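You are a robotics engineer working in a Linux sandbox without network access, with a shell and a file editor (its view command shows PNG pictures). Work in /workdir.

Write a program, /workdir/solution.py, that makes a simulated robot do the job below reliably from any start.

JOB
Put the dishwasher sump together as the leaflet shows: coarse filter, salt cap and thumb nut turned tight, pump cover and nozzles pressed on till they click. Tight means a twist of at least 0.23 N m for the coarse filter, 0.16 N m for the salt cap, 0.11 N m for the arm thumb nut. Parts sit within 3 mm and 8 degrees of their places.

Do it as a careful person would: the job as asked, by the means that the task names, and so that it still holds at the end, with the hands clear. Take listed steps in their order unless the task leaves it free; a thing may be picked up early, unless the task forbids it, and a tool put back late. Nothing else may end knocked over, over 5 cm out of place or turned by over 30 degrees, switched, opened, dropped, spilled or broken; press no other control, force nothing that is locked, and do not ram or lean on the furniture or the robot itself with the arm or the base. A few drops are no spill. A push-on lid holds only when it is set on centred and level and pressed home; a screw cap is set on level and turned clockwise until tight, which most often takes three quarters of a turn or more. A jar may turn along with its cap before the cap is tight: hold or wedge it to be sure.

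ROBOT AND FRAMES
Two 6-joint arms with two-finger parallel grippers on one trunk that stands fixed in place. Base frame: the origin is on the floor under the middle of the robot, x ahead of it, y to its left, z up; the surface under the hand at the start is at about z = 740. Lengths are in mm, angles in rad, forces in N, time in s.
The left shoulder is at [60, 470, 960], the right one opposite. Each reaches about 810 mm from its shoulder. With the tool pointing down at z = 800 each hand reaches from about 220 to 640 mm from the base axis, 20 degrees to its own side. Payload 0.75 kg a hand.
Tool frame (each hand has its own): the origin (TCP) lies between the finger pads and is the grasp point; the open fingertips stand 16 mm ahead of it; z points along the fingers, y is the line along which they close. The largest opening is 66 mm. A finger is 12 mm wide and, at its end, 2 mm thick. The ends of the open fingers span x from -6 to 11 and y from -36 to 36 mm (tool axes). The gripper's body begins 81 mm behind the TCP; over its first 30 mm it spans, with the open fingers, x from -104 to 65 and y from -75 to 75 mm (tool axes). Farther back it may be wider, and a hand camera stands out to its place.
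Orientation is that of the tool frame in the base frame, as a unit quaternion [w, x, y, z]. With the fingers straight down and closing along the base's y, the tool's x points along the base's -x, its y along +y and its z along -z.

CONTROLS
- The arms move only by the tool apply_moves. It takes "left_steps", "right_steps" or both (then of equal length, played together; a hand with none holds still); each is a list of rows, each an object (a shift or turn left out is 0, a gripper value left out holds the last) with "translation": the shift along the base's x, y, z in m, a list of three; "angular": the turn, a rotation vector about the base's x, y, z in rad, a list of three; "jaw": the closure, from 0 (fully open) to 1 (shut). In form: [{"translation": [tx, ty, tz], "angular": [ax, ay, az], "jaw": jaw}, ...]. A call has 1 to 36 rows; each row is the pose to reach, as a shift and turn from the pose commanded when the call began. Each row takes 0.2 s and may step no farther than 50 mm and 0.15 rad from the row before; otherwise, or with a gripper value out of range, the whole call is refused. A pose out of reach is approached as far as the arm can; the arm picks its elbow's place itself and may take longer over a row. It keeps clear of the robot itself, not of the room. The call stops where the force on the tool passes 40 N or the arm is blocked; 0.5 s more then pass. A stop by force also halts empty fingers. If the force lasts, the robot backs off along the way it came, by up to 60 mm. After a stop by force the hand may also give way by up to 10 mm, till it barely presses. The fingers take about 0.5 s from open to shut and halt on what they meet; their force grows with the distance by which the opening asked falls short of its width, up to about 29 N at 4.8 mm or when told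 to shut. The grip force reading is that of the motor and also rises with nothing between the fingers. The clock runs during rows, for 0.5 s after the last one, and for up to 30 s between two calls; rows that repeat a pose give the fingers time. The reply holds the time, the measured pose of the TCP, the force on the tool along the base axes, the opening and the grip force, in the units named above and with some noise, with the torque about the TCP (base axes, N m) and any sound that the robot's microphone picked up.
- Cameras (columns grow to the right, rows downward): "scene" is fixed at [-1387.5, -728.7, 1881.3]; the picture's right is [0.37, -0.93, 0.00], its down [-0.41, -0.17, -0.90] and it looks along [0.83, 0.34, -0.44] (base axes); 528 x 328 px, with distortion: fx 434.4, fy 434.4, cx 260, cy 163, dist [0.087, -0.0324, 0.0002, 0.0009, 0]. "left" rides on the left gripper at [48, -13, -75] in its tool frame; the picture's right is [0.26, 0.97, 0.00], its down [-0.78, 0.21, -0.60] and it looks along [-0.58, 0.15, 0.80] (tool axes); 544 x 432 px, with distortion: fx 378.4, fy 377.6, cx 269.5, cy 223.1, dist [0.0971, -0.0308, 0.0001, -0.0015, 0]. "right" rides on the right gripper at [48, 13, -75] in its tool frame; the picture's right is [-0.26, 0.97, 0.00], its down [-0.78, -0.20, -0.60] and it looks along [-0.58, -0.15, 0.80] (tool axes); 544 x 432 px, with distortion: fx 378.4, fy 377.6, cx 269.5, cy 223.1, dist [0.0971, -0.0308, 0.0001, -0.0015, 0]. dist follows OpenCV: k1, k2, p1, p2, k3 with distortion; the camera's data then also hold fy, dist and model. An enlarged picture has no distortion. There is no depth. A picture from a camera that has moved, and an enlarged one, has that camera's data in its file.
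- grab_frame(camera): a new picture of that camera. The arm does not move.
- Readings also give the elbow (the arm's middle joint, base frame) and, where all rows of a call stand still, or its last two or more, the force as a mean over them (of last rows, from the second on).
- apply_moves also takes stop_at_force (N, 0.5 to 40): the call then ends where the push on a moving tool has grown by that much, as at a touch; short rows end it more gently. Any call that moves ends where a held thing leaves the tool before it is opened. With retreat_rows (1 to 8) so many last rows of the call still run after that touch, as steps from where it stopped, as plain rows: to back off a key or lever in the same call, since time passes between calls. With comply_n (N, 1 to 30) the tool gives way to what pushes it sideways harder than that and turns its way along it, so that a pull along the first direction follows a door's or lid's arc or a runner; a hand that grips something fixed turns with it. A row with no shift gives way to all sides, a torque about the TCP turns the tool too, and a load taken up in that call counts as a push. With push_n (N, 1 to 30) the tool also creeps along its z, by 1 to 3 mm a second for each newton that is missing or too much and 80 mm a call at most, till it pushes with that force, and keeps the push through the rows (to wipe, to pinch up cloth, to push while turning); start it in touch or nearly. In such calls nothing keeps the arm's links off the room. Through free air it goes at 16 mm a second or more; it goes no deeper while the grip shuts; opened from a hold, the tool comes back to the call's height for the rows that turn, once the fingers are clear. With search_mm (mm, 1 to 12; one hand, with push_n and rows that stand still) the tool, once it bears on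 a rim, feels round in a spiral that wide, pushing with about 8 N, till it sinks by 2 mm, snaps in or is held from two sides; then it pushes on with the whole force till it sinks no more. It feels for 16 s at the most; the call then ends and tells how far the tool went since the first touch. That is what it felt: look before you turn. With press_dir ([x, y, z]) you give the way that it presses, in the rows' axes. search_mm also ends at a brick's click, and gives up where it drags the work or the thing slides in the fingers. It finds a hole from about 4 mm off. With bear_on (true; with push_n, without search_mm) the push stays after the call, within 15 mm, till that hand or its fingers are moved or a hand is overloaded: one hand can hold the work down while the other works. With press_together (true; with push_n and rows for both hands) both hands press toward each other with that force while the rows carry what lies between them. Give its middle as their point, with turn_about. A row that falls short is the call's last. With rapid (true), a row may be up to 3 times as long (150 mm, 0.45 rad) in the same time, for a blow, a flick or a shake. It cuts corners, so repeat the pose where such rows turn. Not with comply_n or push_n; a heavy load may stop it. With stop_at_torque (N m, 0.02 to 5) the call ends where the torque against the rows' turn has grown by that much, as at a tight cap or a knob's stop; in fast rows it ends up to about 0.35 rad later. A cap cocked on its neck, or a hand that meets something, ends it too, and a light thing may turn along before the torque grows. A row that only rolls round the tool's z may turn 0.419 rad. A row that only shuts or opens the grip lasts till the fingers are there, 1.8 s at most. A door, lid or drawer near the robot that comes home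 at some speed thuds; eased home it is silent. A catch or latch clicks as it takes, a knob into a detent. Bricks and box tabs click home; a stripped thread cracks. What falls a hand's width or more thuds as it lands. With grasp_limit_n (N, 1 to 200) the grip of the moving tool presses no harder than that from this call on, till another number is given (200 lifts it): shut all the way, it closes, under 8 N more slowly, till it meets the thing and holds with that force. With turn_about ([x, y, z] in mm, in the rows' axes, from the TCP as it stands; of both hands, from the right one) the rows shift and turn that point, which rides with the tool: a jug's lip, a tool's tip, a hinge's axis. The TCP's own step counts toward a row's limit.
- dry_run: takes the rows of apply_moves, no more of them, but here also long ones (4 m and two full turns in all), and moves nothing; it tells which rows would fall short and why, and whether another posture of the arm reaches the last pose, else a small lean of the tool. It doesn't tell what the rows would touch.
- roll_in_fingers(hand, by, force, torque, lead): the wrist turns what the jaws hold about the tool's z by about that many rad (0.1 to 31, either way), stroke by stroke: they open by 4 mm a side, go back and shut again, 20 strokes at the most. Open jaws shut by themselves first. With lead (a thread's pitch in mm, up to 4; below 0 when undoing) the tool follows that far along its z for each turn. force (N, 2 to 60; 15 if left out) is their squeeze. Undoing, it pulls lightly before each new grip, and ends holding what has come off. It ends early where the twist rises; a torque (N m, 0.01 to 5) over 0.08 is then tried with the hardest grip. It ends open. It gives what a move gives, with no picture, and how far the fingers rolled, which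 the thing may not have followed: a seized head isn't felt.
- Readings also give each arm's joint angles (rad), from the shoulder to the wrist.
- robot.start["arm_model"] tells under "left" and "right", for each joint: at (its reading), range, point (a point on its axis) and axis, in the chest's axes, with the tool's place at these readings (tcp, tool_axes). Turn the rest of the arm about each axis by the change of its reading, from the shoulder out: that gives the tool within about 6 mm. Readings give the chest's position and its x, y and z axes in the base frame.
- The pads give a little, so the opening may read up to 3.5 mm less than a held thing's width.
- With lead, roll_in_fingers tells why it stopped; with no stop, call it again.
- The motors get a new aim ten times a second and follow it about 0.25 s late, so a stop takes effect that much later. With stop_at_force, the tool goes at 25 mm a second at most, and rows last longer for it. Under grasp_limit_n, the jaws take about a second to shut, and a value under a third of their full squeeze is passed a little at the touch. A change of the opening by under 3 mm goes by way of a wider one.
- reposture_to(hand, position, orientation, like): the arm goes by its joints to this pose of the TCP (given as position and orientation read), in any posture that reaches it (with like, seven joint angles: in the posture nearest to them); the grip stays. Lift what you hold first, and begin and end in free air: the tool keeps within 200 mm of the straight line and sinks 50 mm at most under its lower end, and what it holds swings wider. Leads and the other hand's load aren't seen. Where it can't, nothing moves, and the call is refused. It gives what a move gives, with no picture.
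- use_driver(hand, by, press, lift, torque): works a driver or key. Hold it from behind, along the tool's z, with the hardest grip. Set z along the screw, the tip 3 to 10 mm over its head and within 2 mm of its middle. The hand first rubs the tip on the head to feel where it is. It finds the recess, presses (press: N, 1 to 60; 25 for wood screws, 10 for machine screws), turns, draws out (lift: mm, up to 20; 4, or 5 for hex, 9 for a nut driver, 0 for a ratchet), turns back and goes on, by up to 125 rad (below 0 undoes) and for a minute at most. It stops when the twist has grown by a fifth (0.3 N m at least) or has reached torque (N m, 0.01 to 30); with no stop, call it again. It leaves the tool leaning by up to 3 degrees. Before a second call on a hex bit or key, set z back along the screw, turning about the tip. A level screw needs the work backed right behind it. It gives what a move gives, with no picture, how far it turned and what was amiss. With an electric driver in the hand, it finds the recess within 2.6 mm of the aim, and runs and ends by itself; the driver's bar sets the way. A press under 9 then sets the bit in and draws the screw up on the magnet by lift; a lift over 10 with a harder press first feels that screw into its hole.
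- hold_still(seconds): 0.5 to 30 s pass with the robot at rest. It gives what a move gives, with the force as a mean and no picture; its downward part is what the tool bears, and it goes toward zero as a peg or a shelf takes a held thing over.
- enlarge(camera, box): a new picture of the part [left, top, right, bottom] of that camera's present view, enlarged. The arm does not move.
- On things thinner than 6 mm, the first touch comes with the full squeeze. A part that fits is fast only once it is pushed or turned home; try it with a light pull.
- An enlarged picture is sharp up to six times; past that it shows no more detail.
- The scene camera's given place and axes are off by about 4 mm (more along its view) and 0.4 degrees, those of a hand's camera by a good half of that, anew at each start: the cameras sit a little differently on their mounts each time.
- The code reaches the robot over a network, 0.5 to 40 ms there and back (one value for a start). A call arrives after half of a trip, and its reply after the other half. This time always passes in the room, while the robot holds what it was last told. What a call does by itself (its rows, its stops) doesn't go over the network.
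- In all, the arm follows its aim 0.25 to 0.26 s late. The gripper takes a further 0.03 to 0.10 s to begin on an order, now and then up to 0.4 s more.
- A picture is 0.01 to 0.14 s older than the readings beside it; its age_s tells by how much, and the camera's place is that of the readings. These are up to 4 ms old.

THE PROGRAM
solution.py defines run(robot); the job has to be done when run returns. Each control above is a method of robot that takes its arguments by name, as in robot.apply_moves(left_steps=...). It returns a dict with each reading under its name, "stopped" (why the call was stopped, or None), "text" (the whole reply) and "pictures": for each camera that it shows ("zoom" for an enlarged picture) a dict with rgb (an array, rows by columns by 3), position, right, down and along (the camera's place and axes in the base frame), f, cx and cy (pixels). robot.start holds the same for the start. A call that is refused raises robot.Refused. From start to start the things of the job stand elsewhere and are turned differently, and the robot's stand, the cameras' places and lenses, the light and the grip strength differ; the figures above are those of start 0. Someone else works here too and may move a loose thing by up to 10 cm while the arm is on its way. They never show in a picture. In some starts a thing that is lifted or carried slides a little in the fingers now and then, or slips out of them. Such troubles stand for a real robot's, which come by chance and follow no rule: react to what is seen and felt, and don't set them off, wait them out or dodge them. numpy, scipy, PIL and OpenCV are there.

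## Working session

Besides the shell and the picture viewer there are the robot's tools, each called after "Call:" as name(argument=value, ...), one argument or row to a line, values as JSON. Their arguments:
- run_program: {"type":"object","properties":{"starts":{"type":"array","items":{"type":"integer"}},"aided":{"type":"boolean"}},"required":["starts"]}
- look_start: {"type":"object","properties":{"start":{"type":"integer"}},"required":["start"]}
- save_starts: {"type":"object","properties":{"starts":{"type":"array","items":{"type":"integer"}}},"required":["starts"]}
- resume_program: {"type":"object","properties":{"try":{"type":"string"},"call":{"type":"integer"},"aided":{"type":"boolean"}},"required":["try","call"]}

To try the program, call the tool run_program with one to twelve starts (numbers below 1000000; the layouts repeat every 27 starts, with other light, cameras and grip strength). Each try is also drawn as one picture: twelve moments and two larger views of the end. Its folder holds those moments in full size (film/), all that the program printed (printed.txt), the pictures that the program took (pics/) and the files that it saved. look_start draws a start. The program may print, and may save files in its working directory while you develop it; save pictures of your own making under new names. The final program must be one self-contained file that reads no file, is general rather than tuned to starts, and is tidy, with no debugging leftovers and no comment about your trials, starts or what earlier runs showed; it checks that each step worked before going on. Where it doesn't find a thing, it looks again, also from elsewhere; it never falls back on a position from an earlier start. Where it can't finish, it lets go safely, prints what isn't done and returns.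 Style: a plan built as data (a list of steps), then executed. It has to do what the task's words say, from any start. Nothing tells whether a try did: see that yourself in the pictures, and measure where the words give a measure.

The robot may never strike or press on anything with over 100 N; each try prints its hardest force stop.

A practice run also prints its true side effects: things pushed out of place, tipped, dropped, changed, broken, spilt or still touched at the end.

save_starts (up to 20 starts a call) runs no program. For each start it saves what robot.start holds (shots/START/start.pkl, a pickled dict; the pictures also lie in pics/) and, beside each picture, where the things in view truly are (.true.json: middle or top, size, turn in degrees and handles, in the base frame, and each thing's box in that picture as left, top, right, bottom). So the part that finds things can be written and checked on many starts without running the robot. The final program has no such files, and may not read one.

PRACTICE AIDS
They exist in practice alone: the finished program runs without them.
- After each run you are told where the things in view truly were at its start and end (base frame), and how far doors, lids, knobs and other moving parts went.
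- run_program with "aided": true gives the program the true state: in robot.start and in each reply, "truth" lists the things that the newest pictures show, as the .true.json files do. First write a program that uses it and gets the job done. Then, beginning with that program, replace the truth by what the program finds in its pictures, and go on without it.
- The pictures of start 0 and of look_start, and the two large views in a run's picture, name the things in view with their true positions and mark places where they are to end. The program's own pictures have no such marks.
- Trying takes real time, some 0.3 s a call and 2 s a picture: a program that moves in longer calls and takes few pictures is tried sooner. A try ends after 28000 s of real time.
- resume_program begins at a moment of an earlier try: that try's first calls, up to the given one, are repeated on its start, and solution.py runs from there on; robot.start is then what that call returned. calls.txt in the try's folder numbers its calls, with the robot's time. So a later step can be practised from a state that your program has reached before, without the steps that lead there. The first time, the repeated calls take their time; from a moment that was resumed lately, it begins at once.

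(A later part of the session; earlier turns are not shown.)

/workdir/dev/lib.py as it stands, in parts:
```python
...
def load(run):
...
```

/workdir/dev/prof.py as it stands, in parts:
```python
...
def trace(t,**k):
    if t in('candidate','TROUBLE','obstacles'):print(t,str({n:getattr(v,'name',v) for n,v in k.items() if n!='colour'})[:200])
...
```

```bash
cd /workdir && cat src/w_plan.py
```

```text
# ---------------------------------------------------------------- the plan

@dataclass(frozen=True)
class Step:
    part: str
    grip: Grip
    base: str           # what it goes on
    seat: tuple         # where its foot comes to rest in the base
    entry: float        # how far over the seat its foot is when it first meets the base
    leeway: float = 2   # how far over the seat it may come to a halt (less where the base gives way)
    click: bool = False
    twist: float = 0.0  # N m, for a part that is turned tight


TAB_WAYS = (0, math.pi, *(side * math.pi / 2 + swing for side in (-1, 1) for swing in (-0.35, -0.2, 0, 0.2, 0.35)))
HUB_WAYS = tuple(side + swing for side in (-math.pi, 0) for swing in (-0.45, -0.22, 0, 0.22, 0.45))
HUB = Grip((36,), 3, 6, (0, 0), HUB_WAYS, math.pi)
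SUMP_GRIPS = (Grip((43,), DECK + 2.5, at=PUMP_WELL), Grip((52,), DECK + 2.5, at=FILTER_NECK), Grip((47.6,), DECK + 3, at=SALT_NECK))

PLAN = [
    Step("seal", Grip((61,), -1), "sump", (*FILTER_NECK, DECK), 10.5, leeway=3.5),
    Step("impeller", Grip((12.6,), 14, 19), "sump", (*PUMP_WELL, DECK), 15.4),
    Step("flat screen", Grip((32, 8), 6, 10, (10, 42), TAB_WAYS, 2 * math.pi), "sump", (-68, 0, 50.2), 6.6),
    Step("pump cover", Grip((50.8,), 12, 21), "sump", (*PUMP_WELL, DECK), 10, click=True),
    Step("fine filter", Grip((45.6,), 50), "sump", (*FILTER_NECK, 10), 46.5),
    Step("salt cap", Grip((56.4,), 5, 10), "sump", (*SALT_NECK, 56.3), 5.4, twist=0.16),
    Step("bearing ring", Grip((27.6,), 2, 3), "sump", (*SPINDLE, 84), 32.3),
    Step("coarse filter", Grip((51.2,), 44), "sump", (*FILTER_NECK, 26.2), 41.8, twist=0.23),
    Step("spray arm", HUB, "sump", (*SPINDLE, 93), 23.3),
    Step("thumb nut", Grip((29.6,), 6, 8), "sump", (*SPINDLE, 116.4), 0, twist=0.11),
    Step("blue nozzle", Grip((16,), 3, 6), "spray arm", (INNER_PEG, 0, BLADE), 7, leeway=1.5, click=True),
    Step("blue nozzle", Grip((16,), 3, 6), "spray arm", (-INNER_PEG, 0, BLADE), 7, leeway=1.5, click=True),
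    Step("orange nozzle", Grip((16,), 4, 10), "spray arm", (OUTER_PEG, 0, BLADE), 7, leeway=-1.2, click=True),
    Step("orange nozzle", Grip((16,), 4, 10), "spray arm", (-OUTER_PEG, 0, BLADE), 7, leeway=-1.2, click=True),
]


class Job:
    """Carries the plan out."""

    def __init__(self, robot):
        self.cell = Cell(robot)
        self.eyes, self.skills = self.cell.eyes, Skills(self.cell)
        self.finder = Finder(self.cell, sorted(["sump"] + [step.part for step in PLAN], key=list(LOOKS).index))
        self.fitted, self.threaded, self.lost, self.trouble = {}, {}, {}, None

    def loose(self, name):
        return [thing for thing in self.eyes.named(name) if thing not in self.fitted.values()]

    def seats(self, sump):
        """The pose of each step's part when all are on a sump at this pose."""
        bases, seats = {"sump": sump}, {}
        for step in PLAN:
            seats[step] = bases[step.part] = bases[step.base] @ pose(step.seat)
        return seats

    def prospect(self, sump, frame):
        """How well all seats, and all parts near it, could be reached with the sump at this pose."""
        hands, others, merits = self.cell.hands, self.cell.solids(sump), []
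        room = Room(self.cell.fixed, [*others, (sump.shape, frame)])
        for step, seat in self.seats(frame).items():
            router = Router(hands, room, step.grip)
            merits.append(router.best(router.seat_ratings(seat, step.entry)))
        for name, grip in {step.part: step.grip for step in PLAN}.items():
            for thing in self.loose(name):
                if self.behind(thing, sump):
                    room = Room(self.cell.fixed, [*self.cell.solids(sump, thing), (sump.shape, frame)])
                    router = Router(hands, room, replace(grip, tips=max(grip.tips, grip.highest)))
                    merits.append(router.best(router.ratings(thing.pose())))
        return np.clip(np.add(merits, 16), -100, 0).sum()

    @staticmethod
    def behind(thing, sump):
        x, y, _ = thing.pose()[:3, 3] - sump.pose()[:3, 3]
        return x > 0 and abs(y) < 200

    def draw_near(self):
        """Pull the sump a little nearer where it, or a part behind it, is hard to reach."""
        sump, = self.eyes.named("sump")
        start, room = sump.pose(), self.cell.room(sump)
        rim = sump.shape.skeleton[abs(sump.shape.skeleton[:, 2] - DECK) < 0.1] * (1, 1, 0) + 3 * UP
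        best, now = None, self.prospect(sump, start)
        for angle in np.radians([180, 150, 210, 120, 240, 90, 270]) if now < -12 else ():
            free = list(itertools.takewhile(lambda shift: room.clearance(carry(shifted(start, shift), rim)) > 4,
                                            np.outer(np.arange(7, 38, 5), heading(angle))))
            gain = self.prospect(sump, shifted(start, free[-1])) - now if len(free) > 2 else 0
            if gain > (best[0] if best else 8):
                best = gain, free[-1]
        trace("prospect", now=now, best=best)
        if best is None:
            return
        options = []
        for grip in SUMP_GRIPS:
            router = Router(self.cell.hands, self.cell.room(), grip)
            leg = router.leg(router.ratings(start), router.ratings(shifted(start, best[1])))
            lever = abs(np.cross(start[:3, :2] @ grip.at, unit(best[1]))[2])
            options.append((leg.merit - 0.15 * lever, grip, leg))
        _, grip, leg = max(options, key=lambda option: option[0])
        self.skills.drag(sump, grip, leg, best[1])

    def fetch(self):
        """Bring to the front the parts that would be hard to take once the sump is built up."""
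        sump, = self.eyes.named("sump")
        built = []
        for step, seat in self.seats(sump.pose()).items():
            for thing in self.loose(step.part):
                later = Router(self.cell.hands, Room(self.cell.fixed, self.cell.solids(thing) + built), step.grip)
                if self.behind(thing, sump) and later.best(later.ratings(thing.pose())) < -16:
                    grip = replace(step.grip, tips=max(step.grip.tips, step.grip.highest))
                    router = Router(self.cell.hands, self.cell.room(thing), grip)
                    leg = router.first_leg(thing, later.seat_ratings(seat, step.entry), direct=False)
                    trace("fetch", thing=thing, leg=leg)
                    if leg.merit > Router.HOPELESS:
                        self.attempt(self.move, thing, grip, leg, tries=1)
            built.append((SHAPES[step.part], seat))

    def move(self, thing, grip, leg):
        self.skills.take(thing, grip, leg)
        self.skills.set_down(leg.hand, leg.spot @ pose(yaw=leg.yaw))

    def bring(self, step, base):
        """Take the step's part, by way of the table if need be. Tell the part and how it is to be turned on its seat."""
        for _ in range(3):
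            if not self.loose(step.part):
                self.finder.seek(next(thing for thing in self.finder.all
                                      if thing.name == step.part and thing not in self.eyes.things))
            options = []
            for thing in self.loose(step.part):
                router = Router(self.cell.hands, self.cell.room(thing), step.grip)
                options.append((router.first_leg(thing, router.seat_ratings(base.pose() @ pose(step.seat), step.entry)), thing))
            leg, thing = max(options, key=lambda option: option[0].merit)
            trace("route", thing=thing, leg=leg)
            if leg.merit < 2 * Router.HOPELESS:
                break
            if leg.spot is None:
                self.skills.take(thing, step.grip, leg)
                return thing, leg.yaw
            self.move(thing, step.grip, leg)
        raise Trouble(f"no hand can bring the {step.part} to its place")

    def fit(self, step):
        """Set the step's part on its seat, make it fast and see that it sits right."""
        base, = self.eyes.named(step.base)
        thing, felt = self.threaded.get(step), True
        if step.base == "spray arm":
            self.square(math.radians(15))
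        if thing not in self.eyes.things or thing.parent is not base:
            thing, yaw = self.bring(step, base)
            hand = thing.parent
            felt = self.skills.insert(hand, step, base, yaw) < 2 or step.click or step.twist > 0
        if step.twist:
            self.threaded[step] = thing
            hand = self.skills.tighten(thing, base, step.seat[:2], step.grip, step.twist)
        else:
            self.skills.let_go(hand, base)
        self.confirm(hand, thing, base, step, felt)
        self.fitted[step] = thing
        for hand in self.cell.hands:
            hand.shunned.clear()

    def confirm(self, hand, thing, base, step, felt):
        """See that a part sits on its seat. Where it was felt to get there, only a clear sight speaks against that."""
        azimuth, tilt = yaw_of(hand.pose()) + math.pi, math.acos(min(1.0, -hand.pose()[2, 2]))
        for swing in (0, 0.9):
            self.cell.view(hand, thing, azimuth - math.copysign(swing, hand.joints[5]), tilt)
            self.eyes.sight_mount(hand, hand.look(), base)
            picture = self.eyes.zoom(hand, thing)
            free = self.eyes.measure(hand, picture, thing, SLID)
            found = inverse(base.pose()) @ hand.camera.pose() @ free.frame
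            seat = pose((*step.seat[:2], thing.frame[2, 3] if step.twist else step.seat[2]), yaw=yaw_of(found))
            thing.put(base, seat, EXACT)
            home = self.eyes.measure(hand, picture, thing, SLID / 4)
            off = twist_of(inverse(seat) @ found)
            trace("seated", thing=thing, free=free.share, off=deg(off), home=home.share, felt=bool(felt))
            trace("truth", thing=thing)
            seen = max(free.share, home.share) > 0.35
            askew = (np.linalg.norm(off.reshape(2, 3), axis=1) > (2.8, 0.1)).any() and off[2] > -1.5
            if seen and not (askew and (not felt or free.share > max(0.8, home.share + 0.2))):
                return
        if seen:
            thing.put(base, found, SLID)
            raise Trouble(f"the {step.part} does not sit right")
        if not (step.click or step.twist):
            raise Lost(thing)

    def square(self, tolerance):
        """See how the spray arm has spun, and turn it by its hub till it is in line with the sump."""
        arm, = self.eyes.named("spray arm")
        for _ in range(5):
            hand = min(self.cell.hands, key=lambda hand: math.dist(hand.pose()[:3, 3], arm.pose()[:3, 3]))
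            self.cell.view(hand, arm)
            picture = hand.look()
            if not (self.eyes.sight(hand, picture, arm.parent, NUDGED) and self.eyes.sight_spun(hand, picture, arm)):
                raise Lost(arm.parent)
            angle = -wrap(yaw_of(arm.frame), math.pi)
            trace("square", angle=math.degrees(angle)); trace("truth", thing=arm)
            if abs(angle) < tolerance:
                return
            router = Router(self.cell.hands, self.cell.room(arm, *self.eyes.named("thumb nut")), replace(HUB, period=2 * math.pi))
            here = router.ratings(arm.pose())
            legs = {part: router.leg(here, router.ratings(arm.pose() @ pose(yaw=part))) for part in (angle, angle / 2)}
            part = max(legs, key=lambda part: legs[part].merit + 20 * part / angle)
            trace("swing", thing=arm, leg=legs[part])
            self.skills.swing(arm, HUB, legs[part], part)
        raise Trouble("the spray arm does not stay in line with the sump")

    def attempt(self, action, *arguments, tries=6):
        """Try an action, each time with empty hands and with what got lost found again. Tell whether it worked."""
        for _ in range(tries):
            try:
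                self.free_hands()
                for thing in list(self.lost):
                    self.finder.seek(thing, self.lost[thing])
                    del self.lost[thing]
                action(*arguments)
                return True
            except (Trouble, ValueError, self.cell.robot.Refused) as trouble:
                trace("TROUBLE", what=str(trouble) if isinstance(trouble, Trouble) else __import__("traceback").format_exc()[-400:])
                self.trouble = trouble
                if isinstance(trouble, Lost) and trouble.thing not in self.fitted.values():
                    self.lost[trouble.thing] = trouble.thing.pose()[:3, 3]
        return False

    def free_hands(self):
        for hand in self.cell.hands:
            if hand.held and not hand.robbed:
                self.cell.rise(hand, 30)
                self.skills.put_away(hand)
            elif hand.held:
                self.skills.let_go(hand, self.eyes.table)
            elif not hand.opening:
                hand.grip(min(FULL_OPENING, hand.width + 14))
                self.cell.rise(hand, 30)

    def withdraw(self):
        for hand in self.cell.hands:
            self.cell.park(hand)

    def assemble(self):
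        """Tell what could not be done."""
        if not self.attempt(self.finder.survey, tries=2):
            return [step.part for step in PLAN]
        self.attempt(self.draw_near, tries=1)
        self.fetch()
        return self.build(0)

    def build(self, first):
        for k, step in list(enumerate(PLAN))[first:]:
            trace("step", job=self, k=k)
            if not self.attempt(self.fit, step):
                return [step.part for step in PLAN[k:]]
        return [] if self.attempt(self.square, math.radians(4)) else ["spray arm in line"]


def run(robot):
    job = Job(robot)
    undone = job.assemble()
    print(f"Not done: {', '.join(undone)} ({job.trouble})." if undone else "The sump is put together.")
    job.lost.clear()
    job.attempt(job.withdraw)
```

```bash
cd /workdir && cat src/l_find.py; cat dev/lib.py dev/t.sh dev/vv.py dev/fl.py dev/noz2.py
```

```text
# ---------------------------------------------------------------- finding things in pictures from above

@dataclass(frozen=True)
class Look:
    """How a thing shows from above."""

    colour: tuple
    period: float = 0.1         # the turn after which it looks the same
    heights: tuple = (0,)       # at which its foot may stand
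    lowest: float = 0.0         # edges below this height are too faint to count

    def crests(self, shape):
        points, ways = shape.crests
        return points[points[:, 2] >= self.lowest], ways[points[:, 2] >= self.lowest]


LOOKS = {
    "sump": Look(GREY, 2 * math.pi),
    "spray arm": Look((198, 196, 193), math.pi),
    "flat screen": Look((148, 143, 133), 2 * math.pi),
    "seal": Look((67, 59, 50), heights=(9, 0)),
    "coarse filter": Look((65, 146, 146), math.pi),
    "salt cap": Look((98, 166, 99)),
    "fine filter": Look((247, 238, 228)),
    "pump cover": Look((255, 248, 233)),
    "bearing ring": Look((223, 90, 83)),
    "blue nozzle": Look((86, 116, 176)),
    "orange nozzle": Look((236, 138, 63)),
    "thumb nut": Look((108, 107, 106)),
    "impeller": Look((245, 228, 187), lowest=20),
}

# Where the left camera stands, and the point of the table that it looks at. The right one mirrors it.
OUTLOOKS = [((330, 170, 1130), (500, 20)), ((290, 40, 1100), (340, 30)), ((370, 110, 1110), (280, 130)),
            ((320, 220, 1200), (385, 310)), ((260, 300, 1110), (340, 250)), ((390, 330, 1120), (270, 300)),
            ((320, 420, 1200), (385, 310)), ((320, 520, 1200), (385, 310)), ((330, 500, 1110), (330, 340)),
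            ((440, 490, 1110), (480, 300)), ((560, 400, 1110), (620, 280)), ((420, 240, 1140), (520, 380)),
            ((560, 130, 1110), (640, 40)), ((480, 300, 1060), (560, 20))]


class View:
    """A picture of a hand, kept with the joints at which it was taken."""

    def __init__(self, hand, picture):
        self.hand, self.picture, self.joints, self.width = hand, picture, hand.joints, hand.width
        self.matrix = np.r_[np.c_[np.diag(picture.focal), picture.centre], [UP]]

    @cached_property
    def straight(self):
        return cv2.undistort(self.picture.smooth(0.7), self.matrix, self.picture.lens).round().astype(np.uint8)

    @cached_property
    def clear(self):
        """Where the undistorted picture shows neither the fingers nor its border."""
        with self.recalled() as hand:
            clear = np.isinf(self.depths(Eyes.fingers(hand))) & self.straight.any(2)
        return cv2.erode(clear.astype(np.uint8), np.ones((11, 11)), borderValue=0)

    def depths(self, things, step=4):
        """The depth of these things (shape, pose in the camera) at each pixel of the undistorted picture."""
        width, height = self.picture.size
        pixels = np.mgrid[:height:step, :width:step][::-1].reshape(2, -1).T + (step - 1) / 2
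        depth = cast_all(things, np.c_[(pixels - self.picture.centre) / self.picture.focal, np.ones(len(pixels))])[0]
        return cv2.resize(depth.reshape(-(-height // step), -1), (int(width), int(height)), interpolation=cv2.INTER_NEAREST)

    def blank(self, solids):
        """Leave these solids out of the view."""
        seen = inverse(self.camera())
        covered = np.isfinite(self.depths([(shape, seen @ frame) for shape, frame in solids]))
        self.clear = self.clear * (1 - cv2.dilate(covered.astype(np.uint8), np.ones((9, 9))))

    def camera(self):
        return self.hand.arm.tool(self.joints + self.hand.errors) @ self.hand.camera.frame

    @contextmanager
    def recalled(self):
        """The hand, as it stood for this picture."""
        hand, now = self.hand, (self.hand.joints, self.hand.width)
        hand.joints, hand.width = self.joints, self.width
        yield hand
        hand.joints, hand.width = now

    def homography(self, height):
        """From the (column, row) of the map of the table, at a height over it, to the picture."""
        cells = np.array([[0, Room.CELL, Room.CORNER[0]], [Room.CELL, 0, Room.CORNER[1]], [0, 0, TABLE + height], [0, 0, 1]])
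        return self.matrix @ inverse(self.camera())[:3] @ cells

    def plan(self, image, height):
        """An image as large as the picture, laid onto the level plane at a height over the table."""
        flags = cv2.INTER_LINEAR | cv2.WARP_INVERSE_MAP
        return cv2.warpPerspective(image.astype(np.float32), self.homography(height), Room.SIZE[::-1], flags=flags)


def colour_gap(seen, expected):
    """How far a colour is from the expected one, in spreads; brightness counts less than hue."""
    seen, expected = np.log(np.add(seen, 16)), np.log(np.add(expected, 16))
    hue = expected - expected.mean()
    return math.hypot((seen - expected).mean() / 0.3, np.linalg.norm(seen - seen.mean() - hue) / (0.09 + 0.25 * np.linalg.norm(hue)))


def correlate(field, points, ways):
    """For each cell, how well the edges of a field suit these points round it, whose edges face these ways."""
    cells = np.round(points[:, :2] / Room.CELL).astype(int)
    reach, angles = int(abs(cells).max()), 2 * np.arctan2(ways[:, 1], ways[:, 0])
    kernel = np.zeros((2 * reach + 1, 2 * reach + 1, 2), np.float32)
    np.add.at(kernel, tuple(cells.T + reach), np.c_[np.cos(angles), np.sin(angles)])
    return cv2.matchTemplate(cv2.copyMakeBorder(field, *[reach] * 4, cv2.BORDER_CONSTANT), kernel, cv2.TM_CCORR)


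class Chart:
    """The edges and colours that some views agree on, at each height over the table."""

    def __init__(self, views, blur=0.8, gains=None, doubt=0.5):
        self.views, self.blur, self.gains, self.doubt = views, blur, gains, doubt
        self.levels = {}

    def level(self, height):
        if height not in self.levels:
            self.levels[height] = [part.astype(np.float16) for part in self.layer(height)]
        edges, colours = self.levels[height]
        return edges.astype(np.float32), colours

    def layer(self, height):
        """For each cell: how clearly an edge runs through it (cosine and sine of twice its normal), and the colour."""
        edges, colours = np.zeros((*Room.SIZE, 2), np.float32), np.zeros((*Room.SIZE, 3), np.float32)
        count = np.full((*Room.SIZE, 1), 0.01, np.float32)
        for view in self.views:
            flat, seen = view.plan(view.straight, height), view.plan(view.clear, height)
            dx, dy = (cv2.Sobel(flat, -1, *way, scale=1 / 8) for way in ((0, 1), (1, 0)))
            xx, yy, xy = (cv2.GaussianBlur(np.einsum("ijk,ijk->ij", *pair) * seen, (0, 0), self.blur)
                          for pair in ((dx, dx), (dy, dy), (dx, dy)))
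            edges += np.dstack([xx - yy, 2 * xy]) * (seen / (xx + yy + 60 / self.blur))[..., None]
            colours += flat * seen[..., None] * (self.gains[view.hand] if self.gains else 1)
            count += seen[..., None]
        return edges / (count + self.doubt), colours / count

    def matches(self, name):
        """The poses at which a thing may stand, the likeliest first."""
        look, shape, found = LOOKS[name], SHAPES[name], []
        points, ways = look.crests(shape)
        yaws = np.arange(0, look.period, 0.05 if shape.radius > 100 else 0.1)
        for height in look.heights:
            levels = np.round((points[:, 2] + height) / 3).astype(int) * 3
            bands = [(self.level(level), levels == level) for level in np.unique(levels)]
            best, turns = np.zeros((2, *Room.SIZE), np.float32)
            for yaw in yaws:
                score = sum(correlate(edges, carry(pose(yaw=yaw), points[here]), carry(pose(yaw=yaw), ways[here]))
                            for (edges, _), here in bands) / len(points)
                turns[score > best], best = yaw, np.maximum(best, score)
            for cell in np.argwhere((best == cv2.dilate(best, np.ones((7, 7)))) & (best > 0.08)):
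                frame = pose((*(Room.CORNER + Room.CELL * cell), TABLE + height), yaw=turns[tuple(cell)])
                inner = np.array(Room.cells(carry(frame, points + 1.8 * ways)))
                seen = np.median(np.vstack([colours[tuple(inner[:, here])] for (_, colours), here in bands]).astype(float), 0)
                gap = colour_gap(seen, look.colour) if self.gains else 0
                found.append((best[tuple(cell)] * math.exp(-gap * gap / 5), frame))
        found = [match for match in found if 225 < match[1][0, 3] < 830 and abs(match[1][1, 3]) < 490]
        return sorted(found, key=lambda match: -match[0])

    def rims(self):
        """The middle, radius and height of each level circle that is seen."""
        heights, radii = np.arange(0, 135, 3), np.arange(8, 33, 2)
        circle = np.array([heading(angle) for angle in np.radians(np.arange(0, 360, 3))])
        best, sizes = np.zeros((2, len(heights), *Room.SIZE), np.uint8)
        for k, height in enumerate(heights):
            edges = self.layer(height)[0]
            scores = np.array([correlate(edges, radius * circle, circle) for radius in radii]) / len(circle)
            best[k], sizes[k] = 250 * scores.max(0).clip(0, 1), radii[scores.argmax(0)]
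        peaks = np.argwhere((best == maximum_filter(best, (7, 9, 9))) & (best > 130))
        return [(Room.CORNER + Room.CELL * np.array([i, j]), int(sizes[k, i, j]), heights[k]) for k, i, j in peaks]


class Finder:
    """Looks over the table, and finds the sump, the parts and what else stands there."""

    def __init__(self, cell, names):
        self.cell, self.eyes, self.gains, self.obstacles = cell, cell.eyes, {}, []
        self.all = [Thing(cell.world, name, self.eyes.table, np.eye(4), np.zeros(6)) for name in names]
        self.rest = Thing(cell.world, "seal rest", self.eyes.table, np.eye(4), np.zeros(6))
        self.sump, = (thing for thing in self.all if thing.name == "sump")

    def survey(self):
        """Look over the whole table. Until its other things are known, the hands keep high over all of it."""
        self.cell.fixed[:] = TABLE + 125
        for hand in self.cell.hands:
            self.eyes.sight_fingers(hand, hand.whole)
        views = self.overview()
        self.calibrate(views)
        self.balance(views)
        self.find_all(Chart(views, gains=self.gains))
        for view in views:
            view.blank(self.cell.solids())
        self.obstacles = Chart(views, doubt=1.2).rims()
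        trace("obstacles", found=self.obstacles)
        self.map_obstacles()

    def overview(self, near=None, count=None):
        """Pictures from all outlooks, or from so many that look nearest to a place."""
        stands = [(hand, np.multiply(eye, (1, side, 1)), np.multiply((*target, TABLE), (1, side, 1)))
                  for hand, side in zip(self.cell.hands, (1, -1)) for eye, target in OUTLOOKS]
        order, views = range(len(stands)), []
        if count:
            order = sorted(sorted(order, key=lambda k: math.dist(stands[k][2][:2], near[:2]))[:count])
        for hand, eye, target in (stands[k] for k in order):
            self.cell.travel(hand, self.cell.overlook(hand, eye, target), 2)
            views.append(View(hand, hand.look()))
            trace("view", view=views[-1])
        return views

    def map_obstacles(self):
        """Put a post over each rim that is no part of the job."""
        places = np.moveaxis(np.indices(Room.SIZE), 0, -1) * Room.CELL + Room.CORNER
        self.cell.fixed[:] = TABLE - 1
        for middle, radius, height in self.obstacles:
            inside = np.linalg.norm(places - middle, axis=2) < max(radius + 5, 24)
            self.cell.fixed[inside] = np.maximum(self.cell.fixed[inside], TABLE + max(height + 6, 40))

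    def stand(self, thing, frame, spread):
        """Count a thing as standing on the table at this pose."""
        thing.put(self.eyes.table, inverse(self.eyes.table.frame) @ frame, [spread, spread, 0.05, 0.001, 0.001, spread / 75])
        self.eyes.forget(thing)
        self.eyes.things.append(thing)

    def find_all(self, chart):
        for thing in self.all:
            if thing not in self.eyes.things:
                self.find(thing, chart, 5, 0.5)

    def find(self, thing, chart, tries, enough):
        """Look from near by at the likeliest places of a thing, and take the best. Tell whether it was seen there."""
        others = [other for other in self.eyes.things if other.parent is self.eyes.table and other is not self.rest]
        taken = Room(np.zeros(Room.SIZE, np.float32), [(other.shape, other.pose()) for other in others]).grown[0] > 0
        free = ((score, frame) for score, frame in chart.matches(thing.name)
                if taken[Room.cells(carry(frame, 0.6 * thing.shape.crests[0]))].mean() < 0.3)
        best, lead = None, 0
        for score, frame in itertools.islice(free, tries):
            if enough > 0.62 or score < 0.7 * lead:
                break
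            share, view = self.examine(thing, frame)
            if share > enough:
                best, enough, lead = (frame, view), share, max(lead, score)
        if best is None:
            return False
        frame, view = best
        self.stand(thing, frame, 3)
        with view.recalled() as hand:
            self.eyes.sight(hand, view.picture, thing)
            if frame[2, 3] > TABLE + 5:
                self.stand(self.rest, shifted(thing.pose(), (TABLE - frame[2, 3]) * UP), 1)
                self.eyes.sight_spun(hand, view.picture, self.rest)
        return True

    def examine(self, thing, frame):
        """The share of a thing's edges seen at a pose (none if the colour there is wrong), and the view."""
        self.stand(thing, frame, 3)
        hand = self.cell.nearest(thing)
        self.cell.view(hand, thing)
        picture = self.eyes.zoom(hand, thing)
        fit = self.eyes.measure(hand, picture, thing)
        self.eyes.forget(thing)
        points, ways = LOOKS[thing.name].crests(thing.shape)
        colour = np.median(picture.sample(picture.project(carry(fit.frame, points + 1.8 * ways))), 0) * self.gains[hand]
        trace("candidate", thing=thing, at=frame[:3, 3], share=fit.share, colour=colour, gap=colour_gap(colour, LOOKS[thing.name].colour))
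        return fit.share * (colour_gap(colour, LOOKS[thing.name].colour) < 3 and fit.count >= 12), View(hand, picture)

    def seek(self, thing, near=None):
        """Look anew for a missing thing: first round the place where it was, then everywhere."""
        if thing in self.eyes.things and (thing is self.sump or thing.parent is not self.eyes.table):
            if self.cell.inspect(self.cell.nearest(thing), thing, NUDGED):
                return
        self.eyes.forget(thing)
        for count, tries, enough in ((7, 3, 0.55), (None, 6, 0.48))[near is None:]:
            if self.find(thing, Chart(self.overview(near, count), gains=self.gains), tries, enough):
                self.obstacles = [rim for rim in self.obstacles if math.dist(rim[0], thing.pose()[:2, 3]) > 12]
                return self.map_obstacles()
        raise Trouble(f"the {thing.name} is not to be found")

    def anchor(self, view):
        """Search one view for the sump, and take it in. Tell whether it was there."""
        shape, seen = self.sump.shape, inverse(view.camera())
        for _, frame in Chart([view], 2).matches("sump")[:2]:
            doubt = covariance([3, 3, 9, 0.05, 0.05, 0.05], pose(shape.middle))
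            with view.recalled() as hand:
                fit = fit_shape(view.picture, shape, seen @ frame, doubt, self.eyes.fingers(hand))
                trace("anchor", share=fit.share, count=fit.count)
                if fit.share > 0.62 and fit.count > 150:
                    if self.sump not in self.eyes.things:
                        self.stand(self.sump, frame, 40)
                    self.eyes.accept(hand, view.picture, self.sump, fit, np.zeros(6))
                    return True
        return False

    def calibrate(self, views):
        """The sump, seen from many sides, tells how far each arm's joints are off."""
        views = list(views)
        for hand in self.cell.hands:
            first = next((view for view in views if view.hand is hand and self.anchor(view)), None)
            if first is None:
                raise Trouble(f"the {hand.side} hand doesn't see the sump")
            views.remove(first)
        for least in (300, 200, 120, 60):
            for view in list(views):
                with view.recalled() as hand:
                    fit = self.eyes.measure(hand, view.picture, self.sump)
                    if fit.count > least and fit.share > 0.62:
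                        self.eyes.accept(hand, view.picture, self.sump, fit, np.zeros(6))
                        views.remove(view)
        trace("calibrated", left=len(views))

    def balance(self, views):
        """The grey of the sump tells how each camera renders colours."""
        top = self.sump.shape.relief
        deck = Room.cells(carry(self.sump.pose(), top[abs(top[:, 2] - DECK) < 0.1]))
        for hand in self.cell.hands:
            colours = Chart([view for view in views if view.hand is hand]).layer(DECK)[1][deck]
            self.gains[hand] = np.float32(GREY / np.median(colours[colours.min(1) > 0], 0))
import sys,pickle,json,glob,os,time
for f in sorted(glob.glob('/workdir/src/[a-w]_*.py')):
    exec(compile(open(f).read(),f,'exec'))
np.set_printoptions(suppress=True,linewidth=200,precision=2)
def draw(pic,things,others=(),scale=2,img=None,crop=None):
    im=cv2.resize(pic.raw[:,:,::-1],None,fx=scale,fy=scale,interpolation=cv2.INTER_CUBIC) if img is None else img
    for k,(sh,fr) in enumerate(things):
        o=Outline(pic,sh,fr,list(others)+[t for j,t in enumerate(things) if j!=k],spacing=6/scale)
        if not len(o.points):continue
        for u,kn in zip((o.pixels()+.5)*scale-.5,o.known):
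            cv2.circle(im,tuple(np.round(u*8).astype(int)),5,[(0,0,255),(255,0,255),(0,200,0),(255,128,0)][k%4] if kn else (0,200,255),-1,cv2.LINE_AA,3)
    return im
def tile(ims,cols,out='/workdir/m.png',sc=1):
    ims=[cv2.resize(i,None,fx=sc,fy=sc,interpolation=cv2.INTER_AREA) if sc!=1 else i for i in ims]
    H=max(i.shape[0] for i in ims);W=max(i.shape[1] for i in ims)
    M=np.zeros((H*-(-len(ims)//cols),W*cols,3),np.uint8)
    for k,i in enumerate(ims):M[k//cols*H:k//cols*H+i.shape[0],k%cols*W:k%cols*W+i.shape[1]]=i
    cv2.imwrite(out,M)
def bundle(make,par,free,pics,frames,others=None,reaches=(10,8,6,4,3,3),spread=(30,30,30,.2,.2,.2),psig=3.0,verbose=True):
    """joint fit of shape parameters and one pose per picture"""
    par=dict(par);frames=list(frames);n=len(free)
    for reach in reaches:
        sh=make(**par);shs=[make(**{**par,k:par[k]+1e-3}) for k in free];data=[]
        for j,(p,F) in enumerate(zip(pics,frames)):
            o=Outline(p,sh,F,others[j] if others else ());eye=inverse(F)[:3,3];base=o.pixels();J=[]
            full=len(sh.edges(eye,o.step)[0])
            for s2 in shs:
                P=s2.edges(eye,o.step)[0]
                if len(P)!=full: J.append(np.zeros(len(base)));continue
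                d=((p.project(carry(F,P[o.index]))-base)*o.normals).sum(1)/1e-3
                d[np.abs(d)>200]=0;J.append(d)
            data.append((np.array(J).T.reshape(len(base),n),o.slopes(),*o.crossings(reach)))
        x=np.zeros(n+6*len(pics))
        for slack in np.geomspace(reach*.7,max(.8,reach/5),6):
            H=np.diag(np.r_[np.full(n,1/psig**2),np.tile(1/np.square(spread),len(pics))]);g=np.zeros(len(x));res=[]
            for j,(A,B,st,of) in enumerate(data):
                idx=np.r_[np.arange(n),n+6*j+np.arange(6)];J=np.c_[A,B]
                f,m=match(st,of,J@x[idx],slack)
                H[np.ix_(idx,idx)]+=J.T@(J*m[:,None]);g[idx]+=J.T@(m*f)
                res.append(np.mean((np.abs(f-J@x[idx])<1.2)&(m>.12)))
            x=np.linalg.solve(H,g)
        for i,k in enumerate(free):par[k]+=x[i]
        frames=[F@nudge(x[n+6*j:n+6*j+6]) for j,F in enumerate(frames)]
    sd=np.sqrt(np.diag(np.linalg.inv(H)))
    if verbose:
        print('share',np.round(res,2));print(', '.join(f'{k}={par[k]:.2f}({sd[i]:.2f})' for i,k in enumerate(free)))
    return par,frames

def match(strength, offsets, expected, slack):
    """For each edge the likeliest crossing near the expected offset: its offset and its weight."""
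    merit = np.tanh(strength / 10) * np.exp(-0.5 * ((offsets - expected[:, None]) / slack) ** 2)
    rows, best = np.arange(len(merit)), merit.argmax(1)
    return offsets[rows, best], merit[rows, best]



def trace(*a,**k):pass
def load(run):
    run=sorted(glob.glob(f'/workdir/runs/{run}*'))[0] if not os.path.isdir(run) else run
    L=pickle.load(open(run+'/log.pkl','rb'))
    for n,k,o in L:
        for p in o.get('pictures',{}).values():
            if 'jpg' in p:p['rgb']=cv2.imdecode(p['jpg'],1)
            if 'at' in p:p['rgb']=cv2.imdecode(np.fromfile(run+'/shots.bin',np.uint8,p['at'][1],offset=p['at'][0]),1)
    return L
#!/bin/bash
# t.sh run pattern [width]
grep -E "$2" /workdir/runs/$1/trace.txt | grep -v "head pan" | sed -E 's/ +/ /g; s/\[ /[/g; s/ \]/]/g' | cut -c1-${3:-170}
# vv.py run:idx,idx run:idx ... [-n] [-sX] [-cN]
exec(open('/workdir/dev/lib.py').read())
a=sys.argv[1:];sc=float(([x[2:] for x in a if x.startswith('-s')]+[1])[0]);cols=int(([x[2:] for x in a if x.startswith('-c')]+[3])[0]);ims=[]
for spec in a:
    if spec[0]=='-':continue
    run,idx=spec.split(':');L=load('/workdir/runs/'+run)
    for i in map(int,idx.split(',')):
        o=L[i][2];d=list(o['pictures'].values())[0];p=Picture(d);im=cv2.resize(np.ascontiguousarray(np.asarray(d['rgb'])[:,:,::-1]),None,fx=sc,fy=sc,interpolation=cv2.INTER_CUBIC if sc>=1 else cv2.INTER_AREA)
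        if '-n' not in a:
            for name,F,own,w in o.get('fits',[]): im=draw(p,[(SHAPES[name],F)],[(finger_shape(w),own),(knuckle_shape(w),own)],scale=sc,img=im)
        cv2.putText(im,f'{run[-2:]}:{i}',(4,16),0,.55,(0,255,255),2);ims.append(im)
tile(ims,min(cols,len(ims)))
exec(open('/workdir/dev/off.py').read().split('LAY=')[0])
SV=sorted(int(os.path.basename(f)[:-4]) for f in glob.glob('/workdir/dev/sv/*.pkl'))
class Fake2:
    def __init__(s,st): s.start=st
    def reposture_to(s,**k): return s.start
def survey(n):
    st,V,tr=pickle.load(open(f'/workdir/dev/sv/{n}.pkl','rb'));c=Cell(Fake2(st));views=[]
    for h in c.hands:c.eyes.sight_fingers(h,h.whole)
    for o in V:
        side,j,w=o['survey'];h=c.hands[side=='right'];d=o['pictures'][side];d['rgb']=cv2.imdecode(d['jpg'],1);h.joints,h.width=j,w;views.append(View(h,Picture(d)))
    T={}
    for t in tr:
        name=TRUE_NAMES.get(t['name'],t['name'])
        if len(T.setdefault(name,[]))<(2 if 'nozzle' in name else 1 if name in SHAPES else 9):T[name].append(pose((*t['centre'][:2],t['foot_top_z'][0]),yaw=math.radians(t['yaw'])))
    return c,views,T
import re,sys,glob,pickle,math,numpy as np
for d in sorted(glob.glob(f'/workdir/runs/{sys.argv[1]}*')):
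    L=pickle.load(open(d+'/log.pkl','rb'));T=open(d+'/trace.txt').read().split('\n')
    def rel(i,name):
        tr=L[i][2].get('truth',[]);a=[t for t in tr if t['name']=='spray arm'];hand=L[i][1].get('camera')
        n=[t for t in tr if t['name']==name and t['centre'][2]>800]
        if not a or not n:return '?'
        a=a[0];best=None
        tool=[o[hand+'_position'] for _,_,o in L[:i] if hand+'_position' in o][-1]
        t=min(n,key=lambda t:math.dist(t['centre'],tool))
        y=math.radians(a['yaw']);v=np.subtract(t['centre'],a['centre'])[:2];r=v@[math.cos(y),math.sin(y)];s=v@[-math.sin(y),math.cos(y)]*np.sign(r)
        return f"r{abs(r)-(60 if 'blue' in name else 106):+.0f} t{s:+.0f} z{t['foot_top_z'][0]-845:+.0f} nt{t['tilt']} ay{a['yaw']:.0f} at{a['tilt']}"
    pre='';name=None;yaw0=None;hand=None
    for k,l in enumerate(T):
        l=re.sub(r' +',' ',l).replace('[ ','[')
        if 'KEEP' in l:name=l.split('KEEP ')[1]
        if not name or 'nozzle' not in name or not l.startswith('['):continue
        i=int(l[1:l.index(']')])
        if 'sight' in l and name in l:
            a=[t for t in L[i][2].get('truth',[]) if t['name']=='spray arm'];yaw0=a[0]['yaw'] if a else None;hand=l.split()[2]
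        if 'entered thing' in l:
            j=next((j for j in range(i+1,i+10) if j<len(L) and L[j][0]=='grab_frame'),None)
            ok='clicked True' in l or any('press clicked True' in x for x in T[k:k+9])
            if not ok and j: print(d[-3:],i,name[0],hand[0],l.split('entered ')[2][0],l.split('off [')[1].split()[2],'P' if j>i+1 else ' ','y0',yaw0,rel(j,name))
```

```bash
cd /workdir && cat > dev/moved.py <<'E'
import re,sys,glob,pickle,math,numpy as np
for d in sorted(glob.glob(f'/workdir/runs/{sys.argv[1]}*')):
    L=pickle.load(open(d+'/log.pkl','rb'));T=open(d+'/trace.txt').read().split('\n')
    keeps=[(int(l[1:l.index(']')]),l.split('] ')[1][:40]) for l in T if 'KEEP' in l or '] fetch' in l or '] prospect' in l]
    seen={};out=[]
    for i,(n,k,o) in enumerate(L):
        for t in o.get('truth',[]):
            c=np.array(t['centre']);S=seen.setdefault(t['name'],[])
            near=[s for s in S if math.dist(s[0],c)<6]
            if near: near[0][1]=i;continue
            if len(S)>=(2 if 'nozzle' in t['name'] else 1) and t['foot_top_z'][0]<741 and t['name']!='dishwasher sump':
                s=min(S,key=lambda s:math.dist(s[0],c))
                if all(x[2]<750 for x in S): out.append((t['name'],s[0][:2],c[:2],s[1],i,[k for j,k in keeps if j<=i][-1:]))
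            S.append([c,i,t['foot_top_z'][0]])
    print(d[-3:],out[:3])
E
python3 dev/moved.py 034 | cut -c1-330; dev/t.sh 034_start128 "lower" | sed -n 1,24p
```

```text
108 [('bottle teat', array([ 315., -436.]), array([ 315., -300.]), 29, 42, [])]
109 [('salt cap', array([ 361., -308.]), array([ 427., -313.]), 294, 295, ['KEEP salt cap'])]
110 [('bottle teat', array([ 315., -350.]), array([ 315., -486.]), 42, 51, [])]
111 [('bottle teat', array([ 315., -250.]), array([ 315., -386.]), 2, 3, []), ('bottle teat', array([ 315., -250.]), array([ 315., -318.]), 43, 43, [])]
112 [('bottle teat', array([ 315., -418.]), array([ 315., -350.]), 30, 43, []), ('bottle teat', array([ 315., -418.]), array([ 315., -486.]), 46, 51, []), ('pump cover', array([ 484., -234.]), array([ 425., -221.]), 224, 225, ['KEEP pump cover'])]
114 [('bottle teat', array([ 315., -318.]), array([ 315., -250.]), 6, 6, []), ('bottle teat', array([ 315., -318.]), array([ 315., -386.]), 41, 41, []), ('vent insert', array([ 315., -475.]), array([ 315., -541.]), 49, 49, [])]
118 [('pump impeller', array([ 408., -162.]), array([ 356., -167.]), 187, 188, ['KEEP impeller'])]
119 [('bottle teat', array([ 315., -386.]), array([ 315., -250.]), 29, 37, []), ('bottle teat', array([ 315., -386.]), array([ 315., -318.]), 29, 42, []), ('spray arm', array([322.,  88.]), array([305.,  63.]), 462, 463, ['KEEP bearing ring'])]
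121 []
123 [('bottle teat', array([ 315., -400.]), array([ 315., -468.]), 11, 11, []), ('orange nozzle', array([289., 135.]), array([301.,  67.]), 917, 1012, ['KEEP orange nozzle'])]
128 [('vent insert', array([ 415., -691.]), array([ 415., -625.]), 0, 0, []), ('bottle teat', array([ 415., -536.]), array([ 415., -400.]), 20, 43, []), ('bottle teat', array([ 415., -536.]), array([ 415., -468.]), 20, 51, [])]
133 [('bottle teat', array([ 315., -418.]), array([ 315., -350.]), 10, 10, []), ('bottle teat', array([ 315., -418.]), array([ 315., -486.]), 11, 11, []), ('orange nozzle', array([637.,  97.]), array([659.,  20.]), 141, 141, ['fetch orange nozzle right merit -49.24 t'])]
[97] lower miss [3.21 1.17 -41.09]
[98] lower miss [-1.68 -1.36 -19.8]
[99] lower miss [1.45 0.7 -1.98]
[100] lower miss [-0.58 -0.75 -2.16]
[101] lower miss [0.02 -0.84 0.32]
[116] lower miss [1.97 -0.91 -9.62]
[117] lower miss [-0.36 0.11 -4.42]
[118] lower miss [-0.02 -0.52 1.63]
[124] lower miss [1.35 -0.74 -8.32]
[125] lower miss [-0.39 -1.66 -3.75]
[126] lower miss [0.28 -0.22 -0.15]
[145] lower miss [-0.43 0.81 -16.13]
[146] lower miss [-2.87 -0.26 -17.04]
[147] lower miss [-5.02 -1.49 -17.73]
[148] lower miss [-4.07 -0.55 -16.69]
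[149] lower miss [-4.16 -1.22 -16.47]
[154] lower miss [0.75 -3.18 -20.66]
[155] lower miss [-4.5 -2.88 -22.54]
[156] lower miss [-5.69 -1.87 -22.41]
[157] lower miss [-5.62 -1.24 -21.5]
[163] lower miss [0.52 1.18 -19.1]
[164] lower miss [-4.31 -0.55 -20.85]
[165] lower miss [-6.18 -0.7 -21.14]
[166] lower miss [-6.06 -0.91 -20.58]
```

```bash
cd /workdir && sed -i "s/if len(S)>=(2 if/if any(x in t['name'] for x in ('seal','impeller','screen','cover','filter','salt','ring','spray','nut','nozzle')) and 'teat' not in t['name'] and len(S)>=(2 if/" dev/moved.py && for r in 032 033 034; do python3 dev/moved.py $r | sed -E 's/array//g; s/ +/ /g' | cut -c1-260; done; dev/t.sh 034_start119 "^\[(44[5-9]|45[0-9]|46[0-4])\]" 130 | head -30; dev/t.sh 034_start123 "TROUBLE|KEEP|prospect|drag" | tail -22
```

```text
t11 []
t13 []
t14 [('coarse filter', ([ 574., -320.]), ([ 582., -264.]), 128, 129, ['KEEP impeller'])]
rt2 [('fine filter', ([291., 223.]), ([330., 284.]), 255, 256, ['KEEP fine filter'])]
rt6 []
rt8 [('salt cap', ([ 323., -286.]), ([ 363., -230.]), 284, 285, ['KEEP salt cap'])]
108 []
109 [('salt cap', ([ 361., -308.]), ([ 427., -313.]), 294, 295, ['KEEP salt cap'])]
110 []
111 []
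112 [('pump cover', ([ 484., -234.]), ([ 425., -221.]), 224, 225, ['KEEP pump cover'])]
114 [('pump impeller', ([375., 70.]), ([430., 137.]), 122, 123, ['KEEP impeller'])]
118 [('pump impeller', ([ 408., -162.]), ([ 356., -167.]), 187, 188, ['KEEP impeller'])]
119 [('spray arm', ([322., 88.]), ([305., 63.]), 462, 463, ['KEEP bearing ring'])]
121 []
123 [('orange nozzle', ([289., 135.]), ([301., 67.]), 917, 1012, ['KEEP orange nozzle'])]
128 []
133 [('orange nozzle', ([637., 97.]), ([659., 20.]), 141, 141, ['fetch orange nozzle right merit -49.24 t'])]
[446] sight right sump True 0.74 313 f 378 sur 272 [521.49 73.61 -0. 0.15 -0.02 -96.99]
[446] sight right salt cap True 0.51 244 f 378 sur 0 [85.99 -31.98 48.35 0.01 -0.03 102.56]
[446] truth dishwasher sump [529.0, 73.0, 798.0] [740.0, 857.0] -97.00 0
[446] truth spray arm [322.0, 88.0, 750.0] [740.0, 759.0] -87.00 0
[446] truth salt cap [486.0, -8.0, 798.0] [788.0, 807.0] 66.00 0
[447] travel right 846.02 miss [2.01 -0.1 1.51]
[448] lower miss [-0.32 1.6 -16.55]
[449] lower miss [0.24 1.15 -1.05]
[450] lower miss [1.28 0.59 3.45]
[451] lower miss [-0.84 -0.16 0.11]
[452] shut hand right thing salt cap width 55.80 expected 56.40 miss [-0.84 -0.16 0.11]
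[452] stroke hand right thing salt cap height 48.71
[453] turn angle 12.41 felt 0.94
[454] turn angle 24.83 felt 0.63
[458] sight right sump True 0.69 249 f 378 sur 153 [520.54 70.73 -0.01 0.15 -0.03 -98.36]
[458] sight right salt cap True 0.61 184 f 378 sur 0 [85.98 -31.95 48.47 -0. -0. 80.52]
[458] truth dishwasher sump [528.0, 70.0, 798.0] [740.0, 857.0] -98.00 0
[458] truth spray arm [322.0, 88.0, 750.0] [740.0, 759.0] -87.00 0
[458] truth salt cap [483.0, -10.0, 798.0] [788.0, 807.0] 65.00 0
[459] travel right 837.66 miss [0.32 -0.71 -1.91]
[460] sight right sump True 0.81 334 f 378 sur 1 [520.49 70.73 -0.01 0.15 -0.04 -98.35]
[461] seated thing salt cap free 0.52 off [-0.1 -0.55 0.38 -0.6 0.07 0.] home 0.52 felt True
[461] truth dishwasher sump [528.0, 70.0, 798.0] [740.0, 857.0] -98.00 0
[461] truth spray arm [322.0, 88.0, 750.0] [740.0, 759.0] -87.00 0
[461] truth salt cap [483.0, -10.0, 798.0] [788.0, 807.0] 65.00 0
[461] KEEP bearing ring
[461] route bearing ring left merit -9.74 tilt,way,yaw [24. -120. 180.] None
[462] travel right 842.63 miss [1.06 0.48 -0.68]
[463] travel left 795.52 miss [0.06 -1.21 -0.2]
[464] sight left bearing ring True 0.61 492 f 1285 sur 28 [249.78 27.44 0.02 -0. -0.01 -0.]
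[103] drag miss [3.49 1.16 -0.] F [3.7 -5.5 -7.8] lag [1.62 -2.48 -0.48 0.89 -0.1 -1.41]
[108] KEEP seal
[136] KEEP impeller
[240] KEEP flat screen
[297] KEEP pump cover
[327] KEEP fine filter
[356] KEEP salt cap
[497] KEEP bearing ring
[529] KEEP coarse filter
[610] KEEP spray arm
[639] KEEP thumb nut
[919] KEEP blue nozzle
[956] KEEP blue nozzle
[1005] KEEP orange nozzle
[1010] TROUBLE what the orange nozzle is not where it was
[1059] KEEP orange nozzle
[1068] TROUBLE what the fingers did not get down round the orange nozzle
[1076] TROUBLE what the fingers did not get down round the orange nozzle
[1084] TROUBLE what the fingers did not get down round the orange nozzle
[1092] TROUBLE what the fingers did not get down round the orange nozzle
[1100] TROUBLE what the fingers did not get down round the orange nozzle
[1108] TROUBLE what the fingers did not get down round the orange nozzleTraceback (most recent call last):
  File "/workdir/dev/moved.py", line 3, in <module>
    L=pickle.load(open(d+'/log.pkl','rb'));T=open(d+'/trace.txt').read().split('\n')
                  ~~~~^^^^^^^^^^^^^^^^^^^
FileNotFoundError: [Errno 2] No such file or directory: '/workdir/runs/033_start6/log.pkl'
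```

```bash
cd /workdir && ls runs/032_start14* | head; dev/t.sh 032_start14 "TROUBLE|KEEP|TEXT|held|STOPP" 150 | head -50; grep -l -i "thud" runs/03*/trace.txt; grep -h -i "thud\|left the tool\|leaves" runs/03*/trace.txt | cut -c1-150 | head
```

```text
calls.txt
film
film.png
log.pkl
pics
printed.txt
solution.py
state_127.pkl
state_160.pkl
state_252.pkl
[97] KEEP seal
[108] held thing seal change [-0.65 0.02 0.48 -0.41 -0.44 -0.]
[127] KEEP impeller
[140] held thing impeller change [-0.09 0.12 -0.66 0.06 -0.68 -0.]
[160] KEEP flat screen
[170] held thing flat screen change [2.38 -0.55 -0.76 -0.38 -0.73 -1.99]
[189] TROUBLE what the flat screen does not sit right
[202] held thing flat screen change [-2.17 0.37 2.21 -0.47 0.28 -0.6]
[223] TROUBLE what the flat screen does not sit right
[232] held thing flat screen change [1.8 0.31 -2.22 -1.01 3.25 0.95]
[252] KEEP pump cover
[263] held thing pump cover change [-0.49 0.17 0.27 -0. 0.09 -0.]
[281] KEEP fine filter
[292] held thing fine filter change [-0.14 -0.06 0.42 -0.34 -0.11 -0.]
[309] held thing fine filter change [-1.39 0.16 -4.47 0.01 -2.07 0.]
[333] KEEP salt cap
[343] held thing salt cap change [-0.6 0.15 0.54 0.03 0.23 -0.]
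[474] KEEP bearing ring
[483] held thing bearing ring change [-0.17 0.01 0.3 0.12 0.61 -0.]
[501] KEEP coarse filter
[503] TROUBLE what the coarse filter is not where it was
[530] held thing coarse filter change [-0.56 0.14 -1.02 0.02 0.1 1.45]
[531] TEXT heard: thud
[531] STOPPED stopped in row 12 (right hand): the held thing left the tool; the commanded pose is now the measured one
[532] TROUBLE what the right arm was stopped: stopped in row 12 (right hand): the held thing left the tool; the commanded pose is now the measured one
[537] TROUBLE what the coarse filter is not where it was
[641] TROUBLE what the coarse filter is not where it was
runs/032_start14/trace.txt
[531] TEXT heard: thud
[531] STOPPED stopped in row 12 (right hand): the held thing left the tool; the commanded pose is now the measured one
[532] TROUBLE what the right arm was stopped: stopped in row 12 (right hand): the held thing left the tool; the commanded pose is now the measured one
[186] STOPPED stopped in row 6 (left hand): the held thing left the tool; the commanded pose is now the measured one
```

```bash
cd /workdir && grep -l "held thing left" runs/0*/trace.txt; grep -h "held thing left" runs/0*/calls.txt | head -3; for f in runs/03[24]*/trace.txt; do python3 - $f <<'E'
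import sys,re
T=open(sys.argv[1]).read().split('\n');out=[]
for l in T:
    m=re.search(r'^\[(\d+)\] sight \w+ (.*) True .* sur (\d+) ',l)
    if m and 'sump' not in m[2] and 'spray' not in m[2] and int(m[3])>150: out.append((m[1],m[2][:8],m[3]))
print(sys.argv[1][5:18],out[:9])
E
done; python3 - <<'E'
import pickle
L=pickle.load(open('/workdir/runs/032_start14/log.pkl','rb'))
for i in range(528,533):
    n,k,o=L[i];print(i,n,len(k.get('right_steps',[])),o.get('right_position'),o.get('right_width'),o.get('time'),[(t['centre'],t['tilt']) for t in o.get('truth',[]) if 'coarse' in t['name']])
print([ (s['translation']) for s in L[531][1]['right_steps']][:14])
E
```

```text
runs/032_start14/trace.txt
runs/034_start119/trace.txt
032_start11/t []
032_start13/t [('257', 'pump cov', '1427'), ('347', 'pump cov', '1337'), ('437', 'pump cov', '1394')]
032_start14/t [('194', 'flat scr', '256'), ('205', 'flat scr', '345'), ('294', 'fine fil', '465'), ('634', 'coarse f', '525')]
032_start2/tr [('1085', 'orange n', '280')]
032_start6/tr []
032_start8/tr []
034_start108/ []
034_start109/ []
034_start110/ []
034_start111/ []
034_start112/ []
034_start114/ []
034_start118/ []
034_start119/ []
034_start121/ []
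034_start123/ []
034_start128/ []
034_start133/ []
528 apply_moves 4 [583.7, -266.8, 802.2] 50.8 823.0 [([582.0, -264.0, 772.0], 0)]
529 apply_moves 6 [585.5, -266.3, 827.4] 50.8 824.8 [([584.0, -264.0, 797.0], 0)]
530 enlarge 0 None None None [([584.0, -264.0, 797.0], 0)]
531 apply_moves 17 [532.2, -108.4, 913.4] 0.0 828.5 [([614.0, -253.0, 764.0], 81)]
532 reposture_to 0 [531.7, -109.3, 912.0] 0.0 829.3 [([614.0, -253.0, 764.0], 81)]
[[0.0024839086918229895, 0.0007088739626565257, 0.0002865528816790857], [0.0020844362234516893, 0.0006629757594950547, 0.0063075602165750975], [0.00024210724352815305, 0.00031789484623254795, 0.03438627395270998], [-0.0016631109804355901, 4.879876018236473e-05, 0.06245154685917976], [-0.003591103214422219, -0.00026574252188618175, 0.09048822420052181], [-0.01051608464531796, 0.033212042452073605, 0.08769057193714104], [-0.019902632786403387, 0.06640560936771005, 0.08465183365409495], [-0.03173639250560097, 0.09911677624092044, 0.08138045458498663], [-0.045986187734035636, 0.1311482311055669, 0.07788517984007103], [-0.06260408458692632, 0.16230500593708808, 0.07417504162593763], [-0.08152558630211479, 0.192395945032493, 0.07025934612874721], [-0.10266995942367947, 0.2212351558928319, 0.06614766007867388], [-0.1035890096492621, 0.22000346329285378, 0.03438266335857202], [-0.1035890096492621, 0.22000346329285378, 0.03438266335857202]]
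```

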